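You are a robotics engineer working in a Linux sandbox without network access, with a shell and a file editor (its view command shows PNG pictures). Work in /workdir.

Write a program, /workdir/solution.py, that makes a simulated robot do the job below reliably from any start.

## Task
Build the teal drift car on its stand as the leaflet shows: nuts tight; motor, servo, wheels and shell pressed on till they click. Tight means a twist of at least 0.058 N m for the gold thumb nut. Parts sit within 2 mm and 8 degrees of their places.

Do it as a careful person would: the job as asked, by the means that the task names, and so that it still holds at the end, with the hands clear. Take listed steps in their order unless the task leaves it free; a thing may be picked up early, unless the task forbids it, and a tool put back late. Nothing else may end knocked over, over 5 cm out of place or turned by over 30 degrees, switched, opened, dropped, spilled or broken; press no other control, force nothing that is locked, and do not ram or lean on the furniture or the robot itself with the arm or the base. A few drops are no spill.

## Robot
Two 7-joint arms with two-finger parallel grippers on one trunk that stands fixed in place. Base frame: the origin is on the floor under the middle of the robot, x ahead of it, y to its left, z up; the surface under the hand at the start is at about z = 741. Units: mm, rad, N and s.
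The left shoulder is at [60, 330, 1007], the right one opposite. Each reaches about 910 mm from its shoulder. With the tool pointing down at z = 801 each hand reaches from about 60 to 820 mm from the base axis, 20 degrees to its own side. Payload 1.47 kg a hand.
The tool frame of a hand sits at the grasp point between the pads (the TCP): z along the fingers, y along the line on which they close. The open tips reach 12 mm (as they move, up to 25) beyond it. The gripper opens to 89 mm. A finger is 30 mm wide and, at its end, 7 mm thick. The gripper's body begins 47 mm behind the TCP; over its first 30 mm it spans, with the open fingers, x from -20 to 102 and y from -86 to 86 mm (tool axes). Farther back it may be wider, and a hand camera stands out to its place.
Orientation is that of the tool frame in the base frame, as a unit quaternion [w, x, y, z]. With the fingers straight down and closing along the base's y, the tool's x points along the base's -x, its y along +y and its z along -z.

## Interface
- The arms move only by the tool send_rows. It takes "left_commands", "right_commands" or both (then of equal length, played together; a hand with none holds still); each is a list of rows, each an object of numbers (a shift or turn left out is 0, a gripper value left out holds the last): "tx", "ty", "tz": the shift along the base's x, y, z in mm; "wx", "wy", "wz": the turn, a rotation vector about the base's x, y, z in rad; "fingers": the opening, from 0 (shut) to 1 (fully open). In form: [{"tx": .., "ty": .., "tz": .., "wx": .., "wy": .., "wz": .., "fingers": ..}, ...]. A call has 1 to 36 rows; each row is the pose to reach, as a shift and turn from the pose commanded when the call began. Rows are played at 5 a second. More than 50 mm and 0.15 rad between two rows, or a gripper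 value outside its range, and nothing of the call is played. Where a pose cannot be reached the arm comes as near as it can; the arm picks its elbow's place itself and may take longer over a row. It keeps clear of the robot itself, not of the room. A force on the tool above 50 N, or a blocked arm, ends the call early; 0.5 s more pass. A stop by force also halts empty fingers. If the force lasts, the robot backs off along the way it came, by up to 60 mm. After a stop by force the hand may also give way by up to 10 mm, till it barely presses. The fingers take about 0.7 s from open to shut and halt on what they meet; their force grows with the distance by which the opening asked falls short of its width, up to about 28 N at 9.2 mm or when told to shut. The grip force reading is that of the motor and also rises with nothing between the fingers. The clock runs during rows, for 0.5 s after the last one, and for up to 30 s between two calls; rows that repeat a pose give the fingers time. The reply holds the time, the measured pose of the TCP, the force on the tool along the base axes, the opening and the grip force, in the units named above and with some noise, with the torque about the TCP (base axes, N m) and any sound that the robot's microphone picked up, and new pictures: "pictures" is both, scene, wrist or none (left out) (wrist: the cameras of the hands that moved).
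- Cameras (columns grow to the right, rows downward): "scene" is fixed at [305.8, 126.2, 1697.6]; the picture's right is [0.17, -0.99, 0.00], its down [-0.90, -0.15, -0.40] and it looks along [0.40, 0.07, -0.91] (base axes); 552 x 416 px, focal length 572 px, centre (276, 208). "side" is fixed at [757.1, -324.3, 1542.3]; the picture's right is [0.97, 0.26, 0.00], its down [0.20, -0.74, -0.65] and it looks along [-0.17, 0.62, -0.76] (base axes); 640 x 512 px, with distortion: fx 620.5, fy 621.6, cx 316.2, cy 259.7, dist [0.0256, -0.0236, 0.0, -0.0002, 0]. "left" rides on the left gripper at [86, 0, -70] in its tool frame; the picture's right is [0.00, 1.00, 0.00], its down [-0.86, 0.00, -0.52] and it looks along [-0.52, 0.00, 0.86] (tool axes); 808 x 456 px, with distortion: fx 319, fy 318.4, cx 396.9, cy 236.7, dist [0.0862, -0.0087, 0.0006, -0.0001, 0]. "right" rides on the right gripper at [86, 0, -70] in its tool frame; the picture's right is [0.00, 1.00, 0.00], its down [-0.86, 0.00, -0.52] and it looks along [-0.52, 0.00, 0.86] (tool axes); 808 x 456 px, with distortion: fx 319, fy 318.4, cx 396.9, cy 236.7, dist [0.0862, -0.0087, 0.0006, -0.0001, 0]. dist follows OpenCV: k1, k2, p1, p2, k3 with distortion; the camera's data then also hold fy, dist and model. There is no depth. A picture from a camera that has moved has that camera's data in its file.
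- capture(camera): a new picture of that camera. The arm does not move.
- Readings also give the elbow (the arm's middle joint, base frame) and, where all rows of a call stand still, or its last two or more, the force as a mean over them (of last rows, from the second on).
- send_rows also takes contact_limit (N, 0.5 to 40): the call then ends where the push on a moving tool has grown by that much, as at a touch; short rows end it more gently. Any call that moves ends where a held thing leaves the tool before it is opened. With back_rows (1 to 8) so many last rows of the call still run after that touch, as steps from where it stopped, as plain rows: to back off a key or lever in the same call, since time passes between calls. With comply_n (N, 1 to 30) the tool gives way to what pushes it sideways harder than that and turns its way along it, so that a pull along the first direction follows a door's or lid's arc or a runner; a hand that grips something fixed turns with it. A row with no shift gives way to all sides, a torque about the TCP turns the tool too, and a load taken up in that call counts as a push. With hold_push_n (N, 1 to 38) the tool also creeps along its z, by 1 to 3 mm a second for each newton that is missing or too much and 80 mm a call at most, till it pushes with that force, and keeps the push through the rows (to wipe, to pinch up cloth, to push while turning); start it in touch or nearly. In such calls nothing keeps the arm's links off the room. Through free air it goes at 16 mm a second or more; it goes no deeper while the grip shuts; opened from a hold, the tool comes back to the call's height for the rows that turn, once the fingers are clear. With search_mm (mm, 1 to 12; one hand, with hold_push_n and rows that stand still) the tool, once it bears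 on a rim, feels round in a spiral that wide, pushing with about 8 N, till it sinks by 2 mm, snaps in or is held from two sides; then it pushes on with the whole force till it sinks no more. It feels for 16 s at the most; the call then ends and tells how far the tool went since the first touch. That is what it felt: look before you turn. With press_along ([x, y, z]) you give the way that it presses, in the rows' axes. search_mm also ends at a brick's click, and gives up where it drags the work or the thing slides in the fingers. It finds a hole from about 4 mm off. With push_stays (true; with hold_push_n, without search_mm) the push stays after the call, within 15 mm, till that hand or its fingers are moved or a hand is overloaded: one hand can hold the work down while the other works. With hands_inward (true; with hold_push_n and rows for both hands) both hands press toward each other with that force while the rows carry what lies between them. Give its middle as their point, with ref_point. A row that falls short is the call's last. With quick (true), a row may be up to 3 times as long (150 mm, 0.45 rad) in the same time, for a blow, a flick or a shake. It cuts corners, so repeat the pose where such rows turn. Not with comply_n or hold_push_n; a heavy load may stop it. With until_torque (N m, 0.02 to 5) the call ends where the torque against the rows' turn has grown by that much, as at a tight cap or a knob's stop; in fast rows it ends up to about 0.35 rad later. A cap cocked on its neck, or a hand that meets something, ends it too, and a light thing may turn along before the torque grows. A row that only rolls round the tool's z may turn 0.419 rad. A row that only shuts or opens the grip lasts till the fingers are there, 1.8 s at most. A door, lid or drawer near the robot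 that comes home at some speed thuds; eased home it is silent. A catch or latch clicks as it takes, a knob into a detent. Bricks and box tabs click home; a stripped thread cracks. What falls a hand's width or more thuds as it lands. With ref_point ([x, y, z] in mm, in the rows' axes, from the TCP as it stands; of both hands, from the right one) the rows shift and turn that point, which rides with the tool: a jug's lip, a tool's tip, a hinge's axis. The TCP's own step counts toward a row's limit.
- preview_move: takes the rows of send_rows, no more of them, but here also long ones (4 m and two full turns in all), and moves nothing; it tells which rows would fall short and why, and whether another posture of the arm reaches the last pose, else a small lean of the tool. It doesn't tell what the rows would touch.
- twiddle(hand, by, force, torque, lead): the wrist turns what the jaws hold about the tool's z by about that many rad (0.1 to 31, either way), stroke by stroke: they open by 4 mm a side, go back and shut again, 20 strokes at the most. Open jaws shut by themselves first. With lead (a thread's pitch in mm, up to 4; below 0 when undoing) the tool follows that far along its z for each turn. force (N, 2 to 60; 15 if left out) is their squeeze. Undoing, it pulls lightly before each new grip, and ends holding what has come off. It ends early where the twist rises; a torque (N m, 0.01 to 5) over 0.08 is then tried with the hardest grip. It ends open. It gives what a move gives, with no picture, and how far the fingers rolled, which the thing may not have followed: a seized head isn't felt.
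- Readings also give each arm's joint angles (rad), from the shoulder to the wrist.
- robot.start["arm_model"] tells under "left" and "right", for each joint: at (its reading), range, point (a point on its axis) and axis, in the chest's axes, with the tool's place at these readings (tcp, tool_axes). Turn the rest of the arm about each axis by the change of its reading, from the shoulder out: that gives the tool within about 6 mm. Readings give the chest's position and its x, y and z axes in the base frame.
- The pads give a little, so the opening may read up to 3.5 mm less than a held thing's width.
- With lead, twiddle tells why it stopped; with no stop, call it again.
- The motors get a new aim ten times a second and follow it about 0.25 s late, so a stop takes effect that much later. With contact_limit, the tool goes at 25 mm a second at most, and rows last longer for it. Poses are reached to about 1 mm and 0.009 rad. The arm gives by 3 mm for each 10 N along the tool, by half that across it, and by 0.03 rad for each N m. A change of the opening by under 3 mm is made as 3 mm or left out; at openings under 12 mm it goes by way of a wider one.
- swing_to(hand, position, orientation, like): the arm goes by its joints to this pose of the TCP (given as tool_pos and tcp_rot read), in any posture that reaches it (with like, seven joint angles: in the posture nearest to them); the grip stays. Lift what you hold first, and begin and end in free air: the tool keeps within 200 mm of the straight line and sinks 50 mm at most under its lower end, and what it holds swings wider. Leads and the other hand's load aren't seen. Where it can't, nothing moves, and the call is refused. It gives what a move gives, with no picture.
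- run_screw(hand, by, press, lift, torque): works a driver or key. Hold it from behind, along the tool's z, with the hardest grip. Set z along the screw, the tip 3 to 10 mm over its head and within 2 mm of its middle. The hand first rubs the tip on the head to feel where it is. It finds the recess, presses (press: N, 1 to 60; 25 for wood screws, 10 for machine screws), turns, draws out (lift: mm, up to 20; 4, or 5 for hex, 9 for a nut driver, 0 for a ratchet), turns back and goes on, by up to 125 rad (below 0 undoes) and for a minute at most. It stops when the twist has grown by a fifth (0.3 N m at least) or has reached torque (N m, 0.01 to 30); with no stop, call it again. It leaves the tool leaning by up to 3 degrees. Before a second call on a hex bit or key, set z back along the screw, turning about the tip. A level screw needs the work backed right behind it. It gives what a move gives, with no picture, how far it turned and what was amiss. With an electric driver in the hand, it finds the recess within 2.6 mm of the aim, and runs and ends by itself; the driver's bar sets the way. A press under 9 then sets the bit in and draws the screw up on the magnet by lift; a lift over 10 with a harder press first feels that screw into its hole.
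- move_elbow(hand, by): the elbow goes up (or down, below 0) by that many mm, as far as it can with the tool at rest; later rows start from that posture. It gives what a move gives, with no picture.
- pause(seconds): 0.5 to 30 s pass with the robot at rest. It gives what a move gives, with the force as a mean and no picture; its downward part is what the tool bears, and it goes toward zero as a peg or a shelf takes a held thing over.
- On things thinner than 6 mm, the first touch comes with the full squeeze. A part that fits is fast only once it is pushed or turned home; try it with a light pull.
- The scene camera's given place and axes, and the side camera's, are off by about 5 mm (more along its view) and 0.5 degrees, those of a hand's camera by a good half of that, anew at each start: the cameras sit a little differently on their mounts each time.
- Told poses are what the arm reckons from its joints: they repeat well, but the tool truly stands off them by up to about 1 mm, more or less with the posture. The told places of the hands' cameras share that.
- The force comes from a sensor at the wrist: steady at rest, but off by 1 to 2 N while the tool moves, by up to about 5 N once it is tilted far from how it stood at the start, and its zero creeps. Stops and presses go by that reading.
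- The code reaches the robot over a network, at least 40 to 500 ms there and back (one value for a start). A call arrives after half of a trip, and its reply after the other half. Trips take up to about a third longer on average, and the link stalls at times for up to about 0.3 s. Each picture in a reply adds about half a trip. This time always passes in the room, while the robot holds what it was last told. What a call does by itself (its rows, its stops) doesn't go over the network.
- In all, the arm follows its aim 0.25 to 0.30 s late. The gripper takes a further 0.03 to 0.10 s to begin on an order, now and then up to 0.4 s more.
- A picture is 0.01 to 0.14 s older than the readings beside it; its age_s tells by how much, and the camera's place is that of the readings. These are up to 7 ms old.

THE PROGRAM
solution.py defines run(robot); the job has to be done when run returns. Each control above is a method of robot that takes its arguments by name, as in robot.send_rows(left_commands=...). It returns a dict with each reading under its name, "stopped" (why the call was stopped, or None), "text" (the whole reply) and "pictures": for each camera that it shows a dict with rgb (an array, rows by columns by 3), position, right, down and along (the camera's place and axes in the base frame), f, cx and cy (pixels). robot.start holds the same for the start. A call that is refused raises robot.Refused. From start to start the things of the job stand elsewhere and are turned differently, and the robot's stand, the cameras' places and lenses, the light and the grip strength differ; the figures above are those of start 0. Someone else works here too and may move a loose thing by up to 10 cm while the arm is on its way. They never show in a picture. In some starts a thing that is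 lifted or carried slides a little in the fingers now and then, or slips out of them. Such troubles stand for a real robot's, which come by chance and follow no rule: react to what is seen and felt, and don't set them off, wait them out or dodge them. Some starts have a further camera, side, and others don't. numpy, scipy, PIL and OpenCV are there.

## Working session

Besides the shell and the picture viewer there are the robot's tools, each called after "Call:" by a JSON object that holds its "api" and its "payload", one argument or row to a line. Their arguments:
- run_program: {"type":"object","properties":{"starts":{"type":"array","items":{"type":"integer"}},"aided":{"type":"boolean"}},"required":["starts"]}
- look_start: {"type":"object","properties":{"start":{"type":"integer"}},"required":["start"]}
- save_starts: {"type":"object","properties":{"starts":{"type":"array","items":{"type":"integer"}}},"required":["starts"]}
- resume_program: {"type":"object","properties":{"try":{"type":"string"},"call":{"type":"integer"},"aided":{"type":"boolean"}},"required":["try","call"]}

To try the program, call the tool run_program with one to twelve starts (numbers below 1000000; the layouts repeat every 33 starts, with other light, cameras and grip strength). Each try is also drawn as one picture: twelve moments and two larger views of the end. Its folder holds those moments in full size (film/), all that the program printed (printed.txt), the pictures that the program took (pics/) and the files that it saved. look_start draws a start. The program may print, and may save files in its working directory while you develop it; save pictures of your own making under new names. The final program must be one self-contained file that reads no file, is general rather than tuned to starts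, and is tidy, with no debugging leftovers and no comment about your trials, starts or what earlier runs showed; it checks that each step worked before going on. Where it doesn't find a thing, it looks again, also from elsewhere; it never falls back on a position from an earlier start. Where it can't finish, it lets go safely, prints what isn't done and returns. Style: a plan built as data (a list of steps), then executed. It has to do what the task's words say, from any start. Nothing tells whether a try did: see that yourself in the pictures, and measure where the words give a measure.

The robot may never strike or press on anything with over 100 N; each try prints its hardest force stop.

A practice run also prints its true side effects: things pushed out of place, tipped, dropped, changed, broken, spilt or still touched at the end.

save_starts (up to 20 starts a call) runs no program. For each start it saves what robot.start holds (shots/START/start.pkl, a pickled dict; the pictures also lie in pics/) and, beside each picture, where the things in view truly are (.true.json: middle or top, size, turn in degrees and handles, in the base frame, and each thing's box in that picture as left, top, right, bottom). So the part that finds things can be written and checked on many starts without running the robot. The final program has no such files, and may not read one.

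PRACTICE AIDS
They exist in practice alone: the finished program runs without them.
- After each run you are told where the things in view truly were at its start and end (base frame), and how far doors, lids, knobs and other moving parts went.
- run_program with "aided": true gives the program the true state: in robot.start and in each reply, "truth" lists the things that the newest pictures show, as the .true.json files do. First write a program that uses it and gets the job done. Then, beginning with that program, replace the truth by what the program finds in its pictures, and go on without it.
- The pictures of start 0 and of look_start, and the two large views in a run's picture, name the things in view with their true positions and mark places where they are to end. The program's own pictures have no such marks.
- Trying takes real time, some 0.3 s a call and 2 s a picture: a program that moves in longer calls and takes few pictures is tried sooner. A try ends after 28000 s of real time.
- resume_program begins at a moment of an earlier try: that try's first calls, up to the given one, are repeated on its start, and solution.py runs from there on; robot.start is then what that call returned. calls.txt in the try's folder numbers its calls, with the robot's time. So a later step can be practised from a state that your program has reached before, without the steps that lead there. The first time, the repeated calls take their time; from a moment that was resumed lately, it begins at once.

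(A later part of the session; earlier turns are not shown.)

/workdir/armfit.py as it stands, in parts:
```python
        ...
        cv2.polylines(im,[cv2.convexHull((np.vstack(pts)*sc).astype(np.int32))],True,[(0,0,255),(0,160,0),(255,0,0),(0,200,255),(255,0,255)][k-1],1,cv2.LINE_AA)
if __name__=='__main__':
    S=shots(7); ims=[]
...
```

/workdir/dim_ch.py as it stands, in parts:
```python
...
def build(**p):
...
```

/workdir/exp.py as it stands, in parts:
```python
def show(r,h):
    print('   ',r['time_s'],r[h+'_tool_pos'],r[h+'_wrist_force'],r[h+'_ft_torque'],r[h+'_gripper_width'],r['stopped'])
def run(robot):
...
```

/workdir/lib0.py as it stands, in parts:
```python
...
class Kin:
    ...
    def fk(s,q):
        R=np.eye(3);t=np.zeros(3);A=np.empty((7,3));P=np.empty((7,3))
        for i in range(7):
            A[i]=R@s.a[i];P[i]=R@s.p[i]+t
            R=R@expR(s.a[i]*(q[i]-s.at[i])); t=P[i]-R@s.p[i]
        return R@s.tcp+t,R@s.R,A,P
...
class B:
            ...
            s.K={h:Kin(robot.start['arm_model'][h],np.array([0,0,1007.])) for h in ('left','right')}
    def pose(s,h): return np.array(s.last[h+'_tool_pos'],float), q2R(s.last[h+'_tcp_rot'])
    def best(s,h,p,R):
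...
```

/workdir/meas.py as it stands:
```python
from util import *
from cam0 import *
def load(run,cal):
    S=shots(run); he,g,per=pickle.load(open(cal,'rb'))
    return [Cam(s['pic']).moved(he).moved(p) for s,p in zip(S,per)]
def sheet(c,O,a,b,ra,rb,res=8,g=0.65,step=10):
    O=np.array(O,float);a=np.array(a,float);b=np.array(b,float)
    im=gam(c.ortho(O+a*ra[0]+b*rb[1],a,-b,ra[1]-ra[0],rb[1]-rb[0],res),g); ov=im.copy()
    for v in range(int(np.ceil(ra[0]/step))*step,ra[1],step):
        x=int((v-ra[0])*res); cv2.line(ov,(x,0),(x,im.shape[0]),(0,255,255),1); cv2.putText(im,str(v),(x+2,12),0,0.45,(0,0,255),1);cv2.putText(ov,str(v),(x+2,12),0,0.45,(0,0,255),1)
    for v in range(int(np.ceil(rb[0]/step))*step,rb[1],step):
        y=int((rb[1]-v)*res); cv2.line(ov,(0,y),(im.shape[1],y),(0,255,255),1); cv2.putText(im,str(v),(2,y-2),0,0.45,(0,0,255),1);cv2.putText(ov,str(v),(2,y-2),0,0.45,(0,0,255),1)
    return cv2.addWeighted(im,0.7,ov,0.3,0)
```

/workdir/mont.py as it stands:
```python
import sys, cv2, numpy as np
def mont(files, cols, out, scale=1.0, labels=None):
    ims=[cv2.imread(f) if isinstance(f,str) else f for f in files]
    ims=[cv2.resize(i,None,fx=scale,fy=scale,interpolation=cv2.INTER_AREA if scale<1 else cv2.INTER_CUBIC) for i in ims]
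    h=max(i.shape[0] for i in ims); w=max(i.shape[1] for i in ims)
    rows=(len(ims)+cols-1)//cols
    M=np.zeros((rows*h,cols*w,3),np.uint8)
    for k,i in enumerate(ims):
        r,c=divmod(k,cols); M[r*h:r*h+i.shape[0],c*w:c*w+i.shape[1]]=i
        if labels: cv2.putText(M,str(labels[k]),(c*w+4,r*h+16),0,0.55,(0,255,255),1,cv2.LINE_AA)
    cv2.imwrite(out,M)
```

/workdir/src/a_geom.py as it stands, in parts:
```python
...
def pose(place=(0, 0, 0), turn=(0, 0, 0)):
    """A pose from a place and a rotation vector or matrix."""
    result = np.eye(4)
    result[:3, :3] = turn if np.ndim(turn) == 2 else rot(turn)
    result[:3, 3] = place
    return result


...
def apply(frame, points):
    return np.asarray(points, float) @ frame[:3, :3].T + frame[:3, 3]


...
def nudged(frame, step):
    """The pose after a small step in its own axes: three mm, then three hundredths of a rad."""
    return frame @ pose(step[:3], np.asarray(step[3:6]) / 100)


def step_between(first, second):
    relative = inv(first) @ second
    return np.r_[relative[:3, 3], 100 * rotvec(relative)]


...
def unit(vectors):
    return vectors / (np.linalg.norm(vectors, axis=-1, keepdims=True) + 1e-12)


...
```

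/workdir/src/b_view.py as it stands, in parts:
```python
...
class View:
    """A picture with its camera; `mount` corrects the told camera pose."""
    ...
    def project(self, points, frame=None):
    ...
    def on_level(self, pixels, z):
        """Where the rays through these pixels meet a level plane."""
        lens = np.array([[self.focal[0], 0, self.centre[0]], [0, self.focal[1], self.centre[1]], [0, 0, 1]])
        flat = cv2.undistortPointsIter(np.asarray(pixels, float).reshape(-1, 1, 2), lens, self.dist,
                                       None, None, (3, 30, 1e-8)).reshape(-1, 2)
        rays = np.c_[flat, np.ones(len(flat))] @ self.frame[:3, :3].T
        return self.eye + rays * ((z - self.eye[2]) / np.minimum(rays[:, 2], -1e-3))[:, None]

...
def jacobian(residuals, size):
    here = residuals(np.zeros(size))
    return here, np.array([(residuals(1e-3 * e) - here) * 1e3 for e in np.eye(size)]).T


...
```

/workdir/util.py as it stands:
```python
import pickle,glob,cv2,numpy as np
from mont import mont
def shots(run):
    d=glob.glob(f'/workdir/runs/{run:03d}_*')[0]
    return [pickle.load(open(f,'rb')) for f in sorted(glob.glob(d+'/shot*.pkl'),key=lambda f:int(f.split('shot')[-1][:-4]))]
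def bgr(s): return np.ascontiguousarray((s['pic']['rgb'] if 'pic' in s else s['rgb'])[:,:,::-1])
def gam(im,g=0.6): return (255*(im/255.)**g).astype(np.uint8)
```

View /workdir/v/m.png

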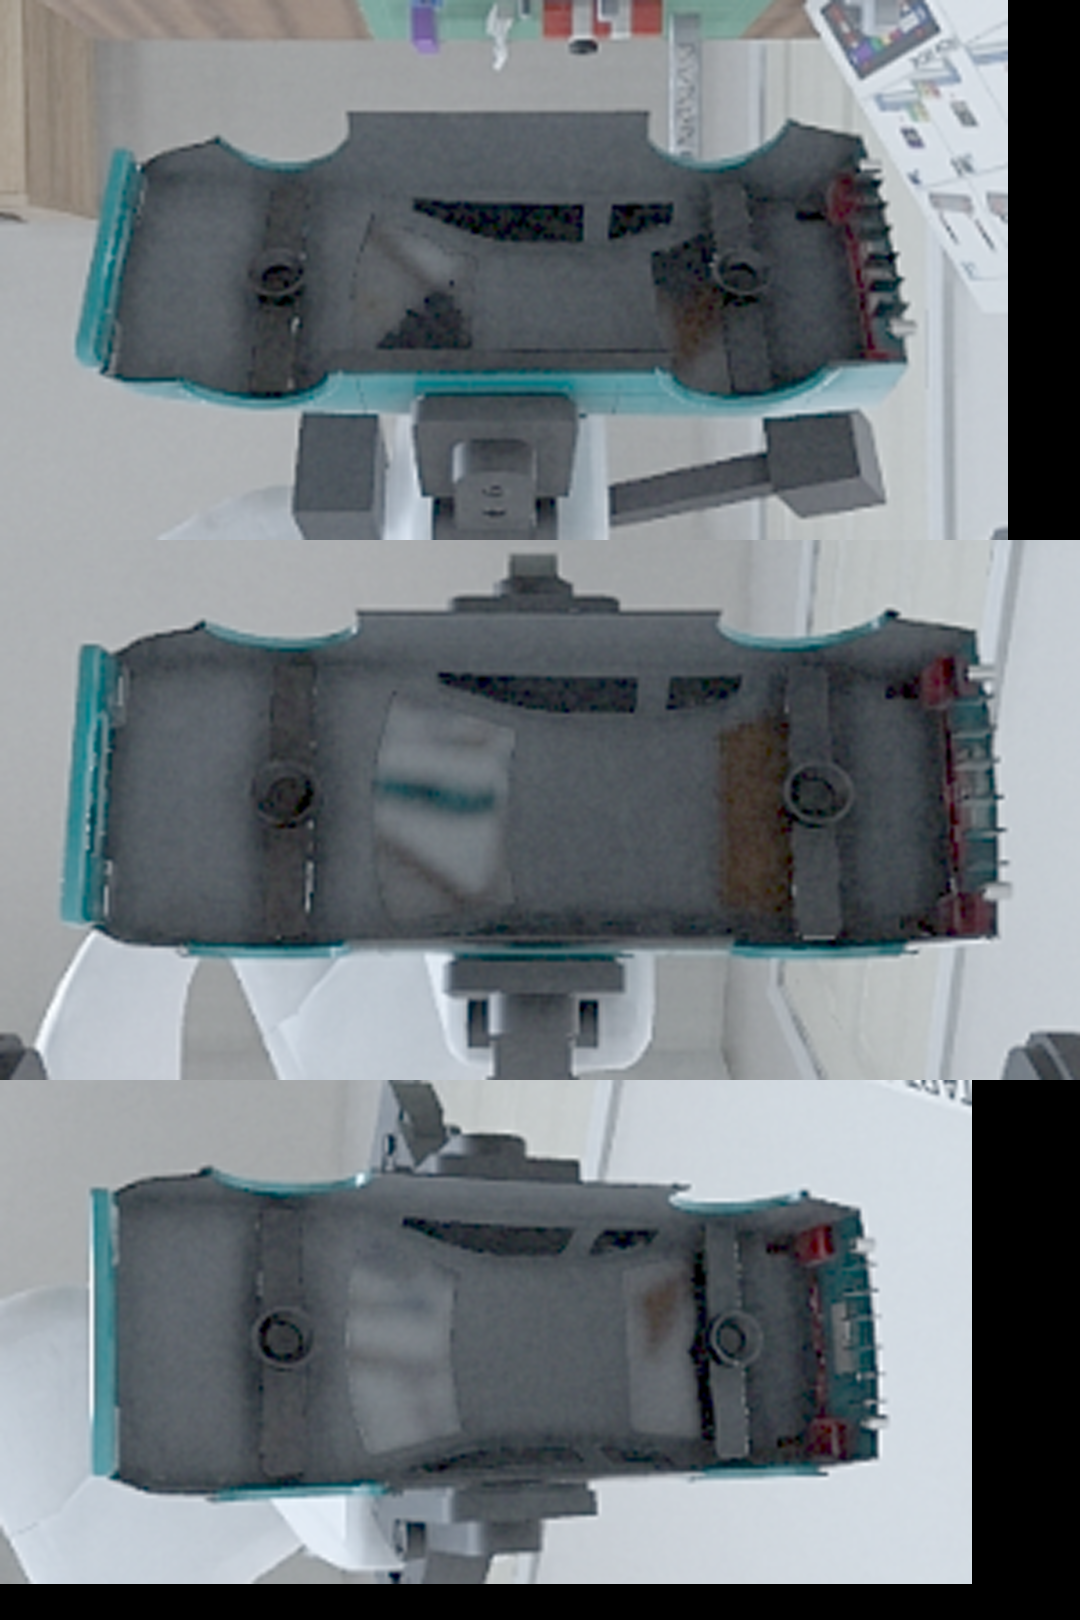

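View /workdir/v/m2.png

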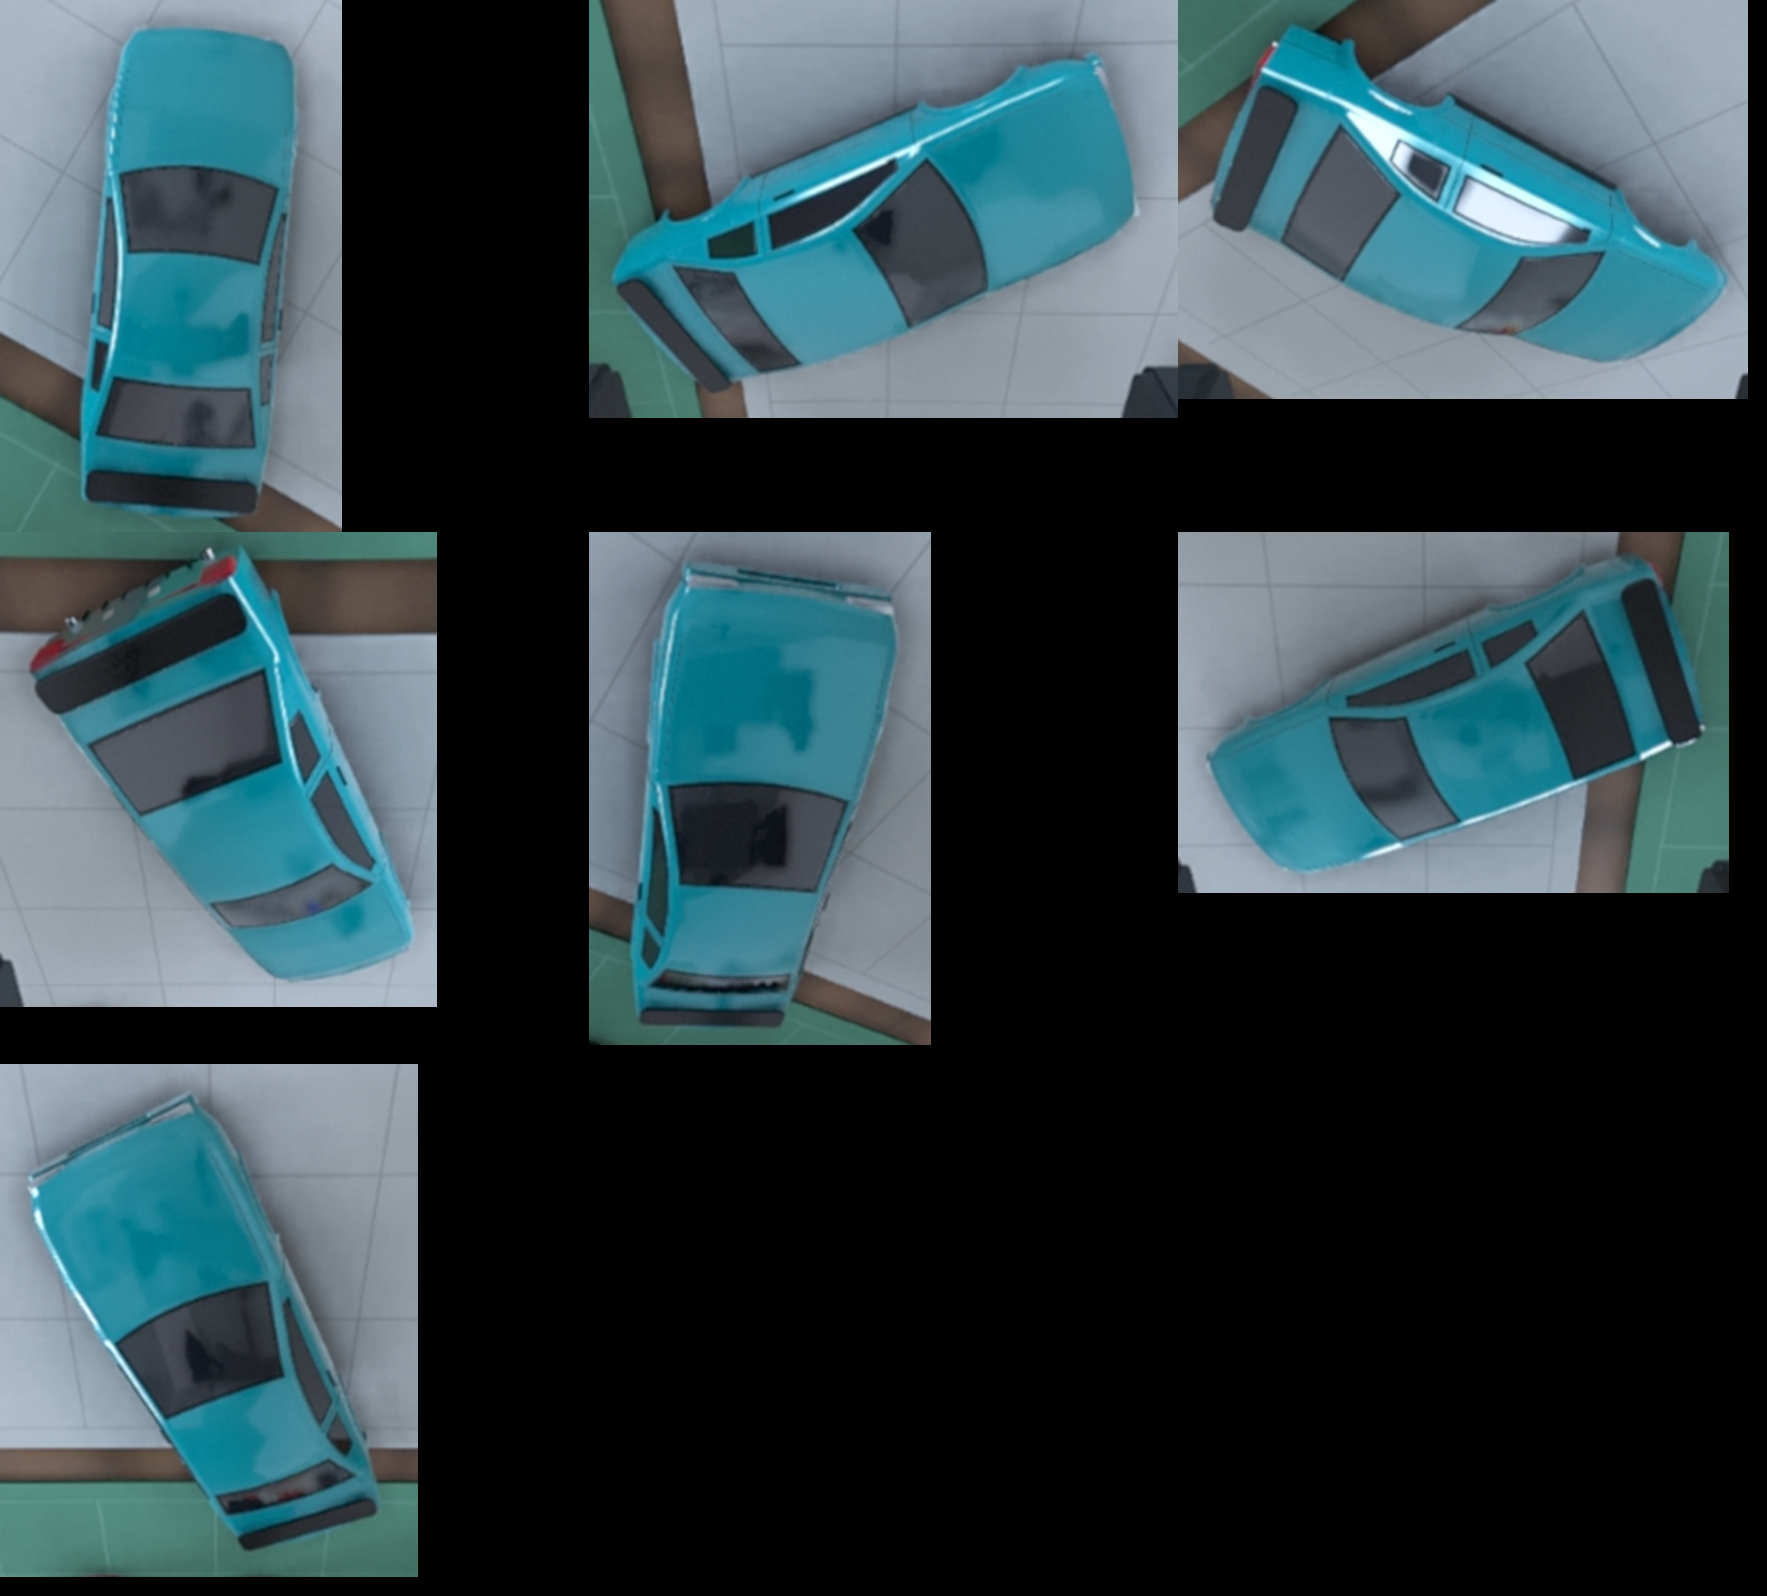

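```bash
cd /workdir; cat > t.py <<'E'
exec(open('lib0.py').read())
st=pickle.load(open('shots/9/start.pkl','rb')); K=Kin(st['arm_model']['left'],np.array([0,0,1007.]))
print(st['arm_model']['left'].keys(), st['chest position'])
for q,F,M,D in (([0.311,0.997,-0.026,0.935,0.024,1.208,0.29],(-10.5,3,24.6),(.05,.35,-.01),(1.7,-1.3,19.7)),([0.278,0.817,-0.026,1.257,0.026,1.068,0.246],(-8.5,21.8,4.9),(.26,.16,-.14),(-.5,19.4,.1))):
    P,R,A,O=K.fk(np.array(q)); J=np.vstack([np.cross(A,P-O).T/1000,A.T]); tau=J.T@np.r_[F,M]
    print('tau',tau)
    for k in ([1500,1500,1000,1000,1000,800,800],[1000,1000,600,600,300,300,300]):
        print(J@(tau/np.array(k))*1000,D)
import glob
print({tuple(pickle.load(open(f,'rb'))['chest position']) for f in glob.glob('shots/*/start.pkl')})
E
python3 t.py; cat > t.py <<'E'
from util import *
mont([f'shots/{i}/pics/000_left.png' for i in range(0,33,2)][:16],4,'v/m.png',.5,list(range(0,33,2)))
E
python3 t.py
```

```text
dict_keys(['at', 'range', 'point', 'axis', 'slides', 'tcp', 'tool_axes']) [-0.0, -0.1, 1007.2]
tau [  0.16 -14.87   0.01  -6.87   0.07   1.16  -0.01]
[  3.25  -1.19   9.73  -4.7  -14.59  -0.25] (1.7, -1.3, 19.7)
[  4.78  -1.8   14.95  -7.02 -21.32  -0.37] (1.7, -1.3, 19.7)
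tau [-12.36  -0.45 -11.12   3.1   -3.67   3.2   -0.14]
[ 1.36 12.73 -1.3  12.6   3.56 13.95] (-0.5, 19.4, 0.1)
[ 1.34 21.64 -2.51 27.2   8.52 18.73] (-0.5, 19.4, 0.1)
{(0.0, 0.1, 1006.9), (0.2, 0.0, 1006.9), (0.1, 0.1, 1007.2), (-0.1, 0.1, 1007.2), (-0.0, 0.2, 1007.0), (0.0, -0.1, 1007.0), (-0.0, 0.2, 1007.1), (-0.2, -0.1, 1007.0), (0.0, -0.1, 1007.1), (-0.1, 0.1, 1006.9), (-0.1, -0.1, 1007.0), (-0.1, 0.2, 1007.1), (-0.0, -0.1, 1007.2), (-0.1, -0.1, 1007.1), (-0.0, -0.1, 1006.8), (0.1, -0.1, 1007.1), (0.0, 0.0, 1007.0), (-0.0, -0.1, 1006.9), (-0.0, -0.0, 1007.1), (-0.1, -0.1, 1006.9), (0.1, -0.1, 1006.8), (-0.2, -0.0, 1007.0), (-0.0, 0.0, 1006.8), (-0.2, -0.0, 1007.1), (-0.0, -0.0, 1006.9), (-0.0, 0.1, 1007.0), (0.0, 0.1, 1007.1), (-0.0, -0.2, 1007.0), (0.1, 0.1, 1007.0), (-0.0, -0.2, 1006.8)}
```

View /workdir/v/m.png

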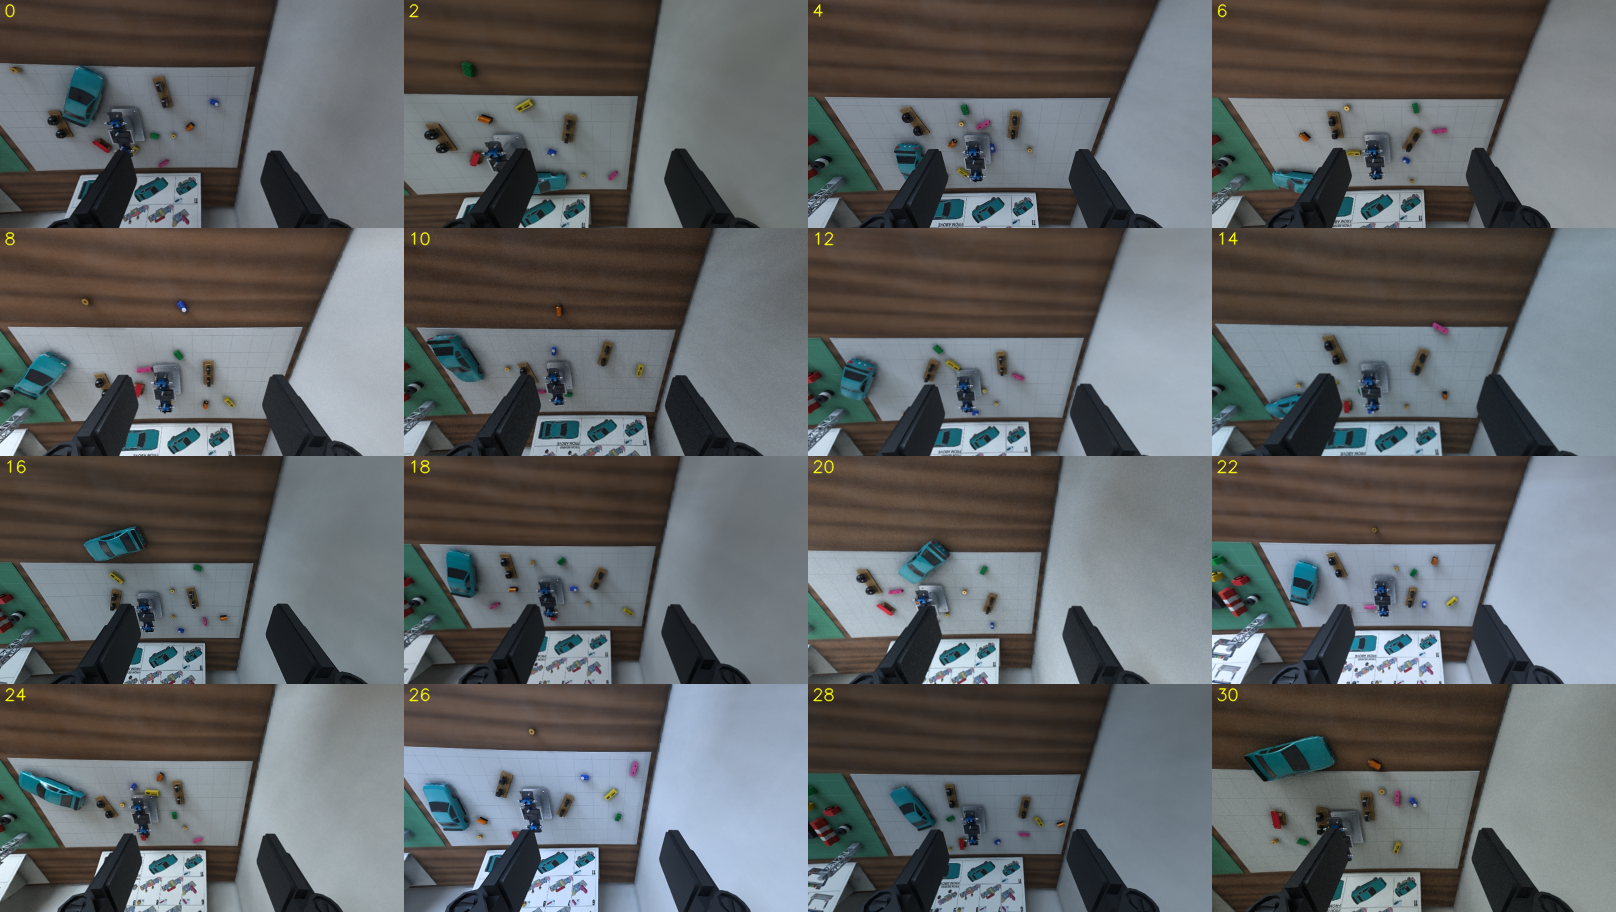

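```bash
cd /workdir; cat > src/c_calib.py <<'E'


# ---------------------------------------------------------------- the hand cameras' mounts

def grid_rays(view, level):
    """For base x and y, the rays (camera axes) to points on the mat's grid lines that cross that axis."""
    mat = cv2.medianBlur(view.rgb, 9).astype(np.float32)
    grey = mat.mean(2)
    even = ((grey > 0.6 * np.percentile(grey, 80)) & (np.ptp(mat, axis=2) < 0.3 * grey)
            & (cv2.morphologyEx(grey, cv2.MORPH_GRADIENT, np.ones((7, 7))) < 0.12 * grey))
    ridge = even * (grey - cv2.GaussianBlur(view.rgb.astype(np.float32).mean(2), (0, 0), 0.7)) / (grey + 1)
    across, along = np.meshgrid(np.arange(-280, 280, 0.5), np.arange(-280, 280, 1.0))
    rays = []
    for offsets in ((across, along), (along, across)):
        points = np.stack([*offsets, 0 * along], -1) + [view.eye[0], view.eye[1], level]
        pixels = view.project(points).astype(np.float32)
        bands = cv2.remap(ridge, pixels[..., 0], pixels[..., 1], cv2.INTER_LINEAR).reshape(-1, 14, 1120)
        least = bands.reshape(-1, 2, 7, 1120).mean(2).min(1)
        bands, middles = bands.mean(1), points.reshape(-1, 14, 1120, 3).mean(1)
        row, column = np.nonzero(((bands == cv2.dilate(bands, np.ones((1, 21)))) & (least > 0.012))[:, 1:-1])
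        before, peak, after = (bands[row, column + k] for k in range(3))
        share = 0.5 * (before - after) / np.minimum(before - 2 * peak + after, -1e-9)
        found = middles[row, column + 1] + share[:, None] * (middles[0, 1] - middles[0, 0])
        rays.append(unit(apply(inv(view.frame), found)))
    return rays


def calibrate(views, level):
    """Finds how a hand camera sits off its told pose, from views of the mat's grid at about that level.

    Returns the correction, the mat's level and how many of the points found lie on the grid.
    """
    rays = [grid_rays(view, level) for view in views]
    middle = np.mean([view.eye for view in views], axis=0)

    def on_mat(values):
        frames = [nudged(view.told, values[:6]) for view in views]
        lines = []
        for axis in range(2):
            ways = np.vstack([found[axis] @ frame[:3, :3].T for found, frame in zip(rays, frames)])
            eyes = np.repeat([frame[:3, 3] for frame in frames], [len(found[axis]) for found in rays], axis=0)
            points = eyes + ways * ((level + values[6] - eyes[:, 2]) / ways[:, 2])[:, None] - middle
            lines.append(points @ rot(Z * values[7] / 100)[:, axis])
        return lines

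    def residuals(values):
        return np.concatenate([(places - first + spacing / 2) % spacing - spacing / 2 for places, first, spacing
                               in zip(on_mat(values), values[8:10], values[10:12])])

    values, spacings = np.zeros(12), np.arange(44, 58, 0.1)
    for axis, places in enumerate(on_mat(values)):
        waves = np.exp(2j * np.pi * places / spacings[:, None]).sum(1)
        best = abs(waves).argmax()
        values[[8 + axis, 10 + axis]] = spacings[best] * np.angle(waves[best]) / (2 * np.pi), spacings[best]
    stiffness = np.diag(np.r_[np.full(3, 1 / 3 ** 2), np.full(3, 1 / 0.6 ** 2), 1 / 1.5 ** 2, 1, np.full(4, 1e-6)])
    for tolerance in np.geomspace(6, 0.3, 12):
        errors, slopes = jacobian(lambda step: residuals(values + step), 12)
        weighted = slopes.T * (abs(slopes) < 1e3).all(1) / (1 + (errors / tolerance) ** 2) ** 2 / tolerance ** 2
        values -= np.linalg.solve(weighted @ slopes + stiffness, weighted @ errors + stiffness @ values)
    return nudged(np.eye(4), values[:6]), level + values[6], int((abs(residuals(values)) < 0.4).sum())
E
cat > build.sh <<'E'
#!/bin/bash
# build.sh [dev files...] -> solution.py
cd /workdir; cat src/*.py "$@" > solution.py
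E
chmod +x build.sh
cat > L.py <<'E'
import glob as _g, time, pickle, sys
for _f in sorted(_g.glob('/workdir/src/*.py')): exec(compile(open(_f).read(),_f,'exec'))
from util import shots, bgr, gam, mont
np.set_printoptions(precision=2,suppress=True,linewidth=200)
E
cat > t.py <<'E'
exec(open('L.py').read())
S=shots(5); V=[View(s['pic']) for s in S]
print([s['tag'] for s in S])
print(pickle.load(open('cal5.pkl','rb'))[:2])
for idx in (range(24),range(0,24,4),range(1,24,4),range(2,24,5),range(3,24,6)):
    t=time.time(); m,z,n=calibrate([V[i] for i in idx],742); print(step_between(np.eye(4),m),z,n,sum(len(r) for i in idx for r in grid_rays(V[i],742)),time.time()-t)
S=shots(8); V=[View(s['pic']) for s in S]
m,z,n=calibrate(V[3:10],742); print(step_between(np.eye(4),m),z,n)
pickle.dump(m,open('cal8r.pkl','wb'))
E
python3 t.py
```

```text
['ch 0 0 950 0 0', 'ch 0 0 870 0 0', 'ch -60 0 860 0 0', 'ch -115 0 815 0 0', 'ch -50 -65 815 90 0', 'ch 0 -65 815 90 0', 'ch 50 -65 815 90 0', 'ch 50 0 860 90 0', 'ch 0 0 860 90 0', 'ch -50 0 860 90 0', 'ch -40 0 862 90 40', 'ch 40 0 862 90 40', 'ch 0 0 870 45.0 0', 'ch 0 0 870 135.0 0', 'ch -50 65 815 -90 0', 'ch 0 65 815 -90 0', 'ch 50 65 815 -90 0', 'ch 50 0 860 -90 0', 'ch 0 0 860 -90 0', 'ch -50 0 860 -90 0', 'ch -40 0 862 -90 40', 'ch 0 0 870 -45.0 0', 'ch 0 0 870 -135.0 0', 'ch -30 0 865 160 40']
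(array([ 0.38, -0.76, -0.07, -0.54,  0.19,  0.12]), array([664.78, 150.08,  -0.12,  51.18, 741.86,  50.58]))
[ 0.27 -0.85  0.1  -0.55  0.29  0.03] 741.752072947523 3449 3976 9.999730348587036
[ 0.28 -0.51 -0.24 -0.48  0.34 -0.03] 742.2572846684686 866 1000 2.390324592590332
[ 0.25 -0.47 -0.19 -0.58  0.36 -0.16] 742.5802961957941 1053 1194 2.4288322925567627
[ 0.29 -0.5  -0.55 -0.52  0.28 -0.  ] 742.2801950291297 865 990 2.012308359146118
[ 0.17 -0.08 -1.22 -0.54  0.35 -0.2 ] 742.9313141967342 593 669 1.61012864112854
[-0.26 -2.03 -2.48 -0.18 -0.66 -0.03] 741.6327444176236 988
```

```bash
cd /workdir; cat > t.py <<'E'
exec(open('L.py').read())
S=shots(8); m=pickle.load(open('cal8r.pkl','rb')); V=[View(s['pic'],m) for s in S]
T=pose((669,-159,742),Z*-65*DEG)
org={3:((300,100),(0,0)),4:((250,110),(589,0)),5:((240,110),(1178,0)),6:((260,80),(0,532)),7:((320,70),(589,532)),8:((260,130),(1178,532)),9:((280,80),(0,1064))}
def tri(obs,org=org,sc=1.9,T=T,V=V):
    A=np.zeros((3,3));b=np.zeros(3)
    for i,p in obs.items():
        px=(np.array(p)-org[i][1]+.5)/sc-.5+org[i][0]; v=V[i]; d=unit(v.on_level([px],0)[0]-v.eye); M=np.eye(3)-np.outer(d,d); A+=M;b+=M@v.eye
    return apply(inv(T),np.linalg.solve(A,b))
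for n,o in dict(wsFL={3:(119,173),4:(928,159),7:(669,785),9:(118,1344)},wsFR={3:(278,189),4:(988,288),7:(849,802),9:(268,1284)},wsRL={3:(131,250),4:(852,231),7:(678,884),9:(168,1417)},wsRR={3:(262,263),4:(909,328),7:(817,892),9:(284,1376)},
  rwFL={3:(112,378),4:(709,270),6:(283,763),5:(1346,280)},rwRL={3:(97,434),4:(675,267),6:(266,668),5:(1283,242)},rwFR={3:(252,390),4:(800,365)},
  a={3:(112,378),6:(283,763)},b={3:(112,378),6:(143,814)},c={3:(97,434),6:(266,668)},d={3:(252,390),6:(143,814),5:(1346,280),8:(1527,662)},e={3:(256,448),6:(89,745),5:(1283,242),8:(1584,615)},
  f={3:(112,378),6:(283,763),5:(1399,193),8:(1574,779)},g={3:(97,434),6:(266,668),5:(1340,125),8:(1636,754)},
  wingmid={3:(171,492),4:(673,335),5:(1255,158),6:(139,653),8:(1662,660),9:(307,1524)},
  sw1={4:(897,159),5:(1591,230),6:(375,866)},sw2={4:(769,217),5:(1464,177),6:(332,766)},sw3={4:(772,249),5:(1453,211),6:(312,795)}).items(): print(n,tri(o))
E
python3 t.py; cat > t2.py <<'E'
exec(open('L.py').read())
from meas import sheet
S=shots(8); m=pickle.load(open('cal8r.pkl','rb')); V=[View(s['pic'],m) for s in S]
T=pose((669,-159,742),Z*-65*DEG)
def ortho(v,T,O,a,b,ra,rb,res=6,g=.7):
    u,w=np.meshgrid(np.arange(ra[0],ra[1],1/res),np.arange(rb[1],rb[0],-1/res))
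    P=np.array(O)+u[...,None]*a+w[...,None]*b; px=v.project(apply(T,P)).astype(np.float32)
    im=gam(cv2.remap(np.ascontiguousarray(v.rgb[:,:,::-1]),px[...,0],px[...,1],cv2.INTER_CUBIC),g); ov=im.copy()
    for k in range(int(np.ceil(ra[0]/10))*10,ra[1],10):
        x=int((k-ra[0])*res); cv2.line(ov,(x,0),(x,im.shape[0]),(0,255,255),1); [cv2.putText(i,str(k),(x+2,12),0,.4,(0,0,255)) for i in (im,ov)]
    for k in range(int(np.ceil(rb[0]/10))*10,rb[1],10):
        y=int((rb[1]-k)*res); cv2.line(ov,(0,y),(im.shape[1],y),(0,255,255),1); [cv2.putText(i,str(k),(2,y-2),0,.4,(0,0,255)) for i in (im,ov)]
    return cv2.addWeighted(im,.75,ov,.25,0)
he=pickle.load(open('cal5.pkl','rb'))[0]; ml=nudged(np.eye(4),he)
def tool(s,h): q=s[h+'_tcp_rot']; return pose(s[h+'_tool_pos'],Rotation.from_quat([*q[1:],q[0]]).as_matrix())
H=inv(tool(S[11],'right'))@T; T2=tool(S[15],'right')@H
U=[View(S[i]['pic'],ml) for i in (14,15,16)]
if __name__=='__main__':
  mont([ortho(V[3],T,(0,0,22),X,Y,(-90,90),(-40,40),4.5),ortho(V[5],T,(0,-29,0),X,Z,(-90,90),(-10,55),4.5),ortho(V[4],T,(0,-29,0),X,Z,(-90,90),(-10,55),4.5),ortho(U[0],T2,(0,0,15),X,Y,(-90,90),(-40,40),4.5,.42),ortho(U[1],T2,(0,0,15),X,Y,(-90,90),(-40,40),4.5,.42),ortho(U[2],T2,(0,0,15),X,Y,(-90,90),(-40,40),4.5,.42)],2,'v/m.png')
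E
python3 t2.py
```

```text
wsFL [-27.71 -25.7   28.21]
wsFR [-27.39  25.36  28.57]
wsRL [ -2.78 -20.1   40.24]
wsRR [-2.7  19.89 40.71]
rwFL [ 37.54 -22.13  55.11]
rwRL [ 54.14 -24.42  49.39]
rwFR [36.49 21.12 38.9 ]
a [ 35.43 -21.79  41.15]
b [40.75 -7.35 62.97]
c [ 55.62 -26.12  30.55]
d [35.49 19.98 39.35]
e [55.79 23.98 31.79]
f [ 35.41 -21.68  39.99]
g [ 55.78 -26.2   30.98]
wingmid [72.27 -1.04 30.2 ]
sw1 [-20.19 -29.42  27.77]
sw2 [ 21.3  -29.46  30.1 ]
sw3 [ 21.28 -23.91  39.17]
```

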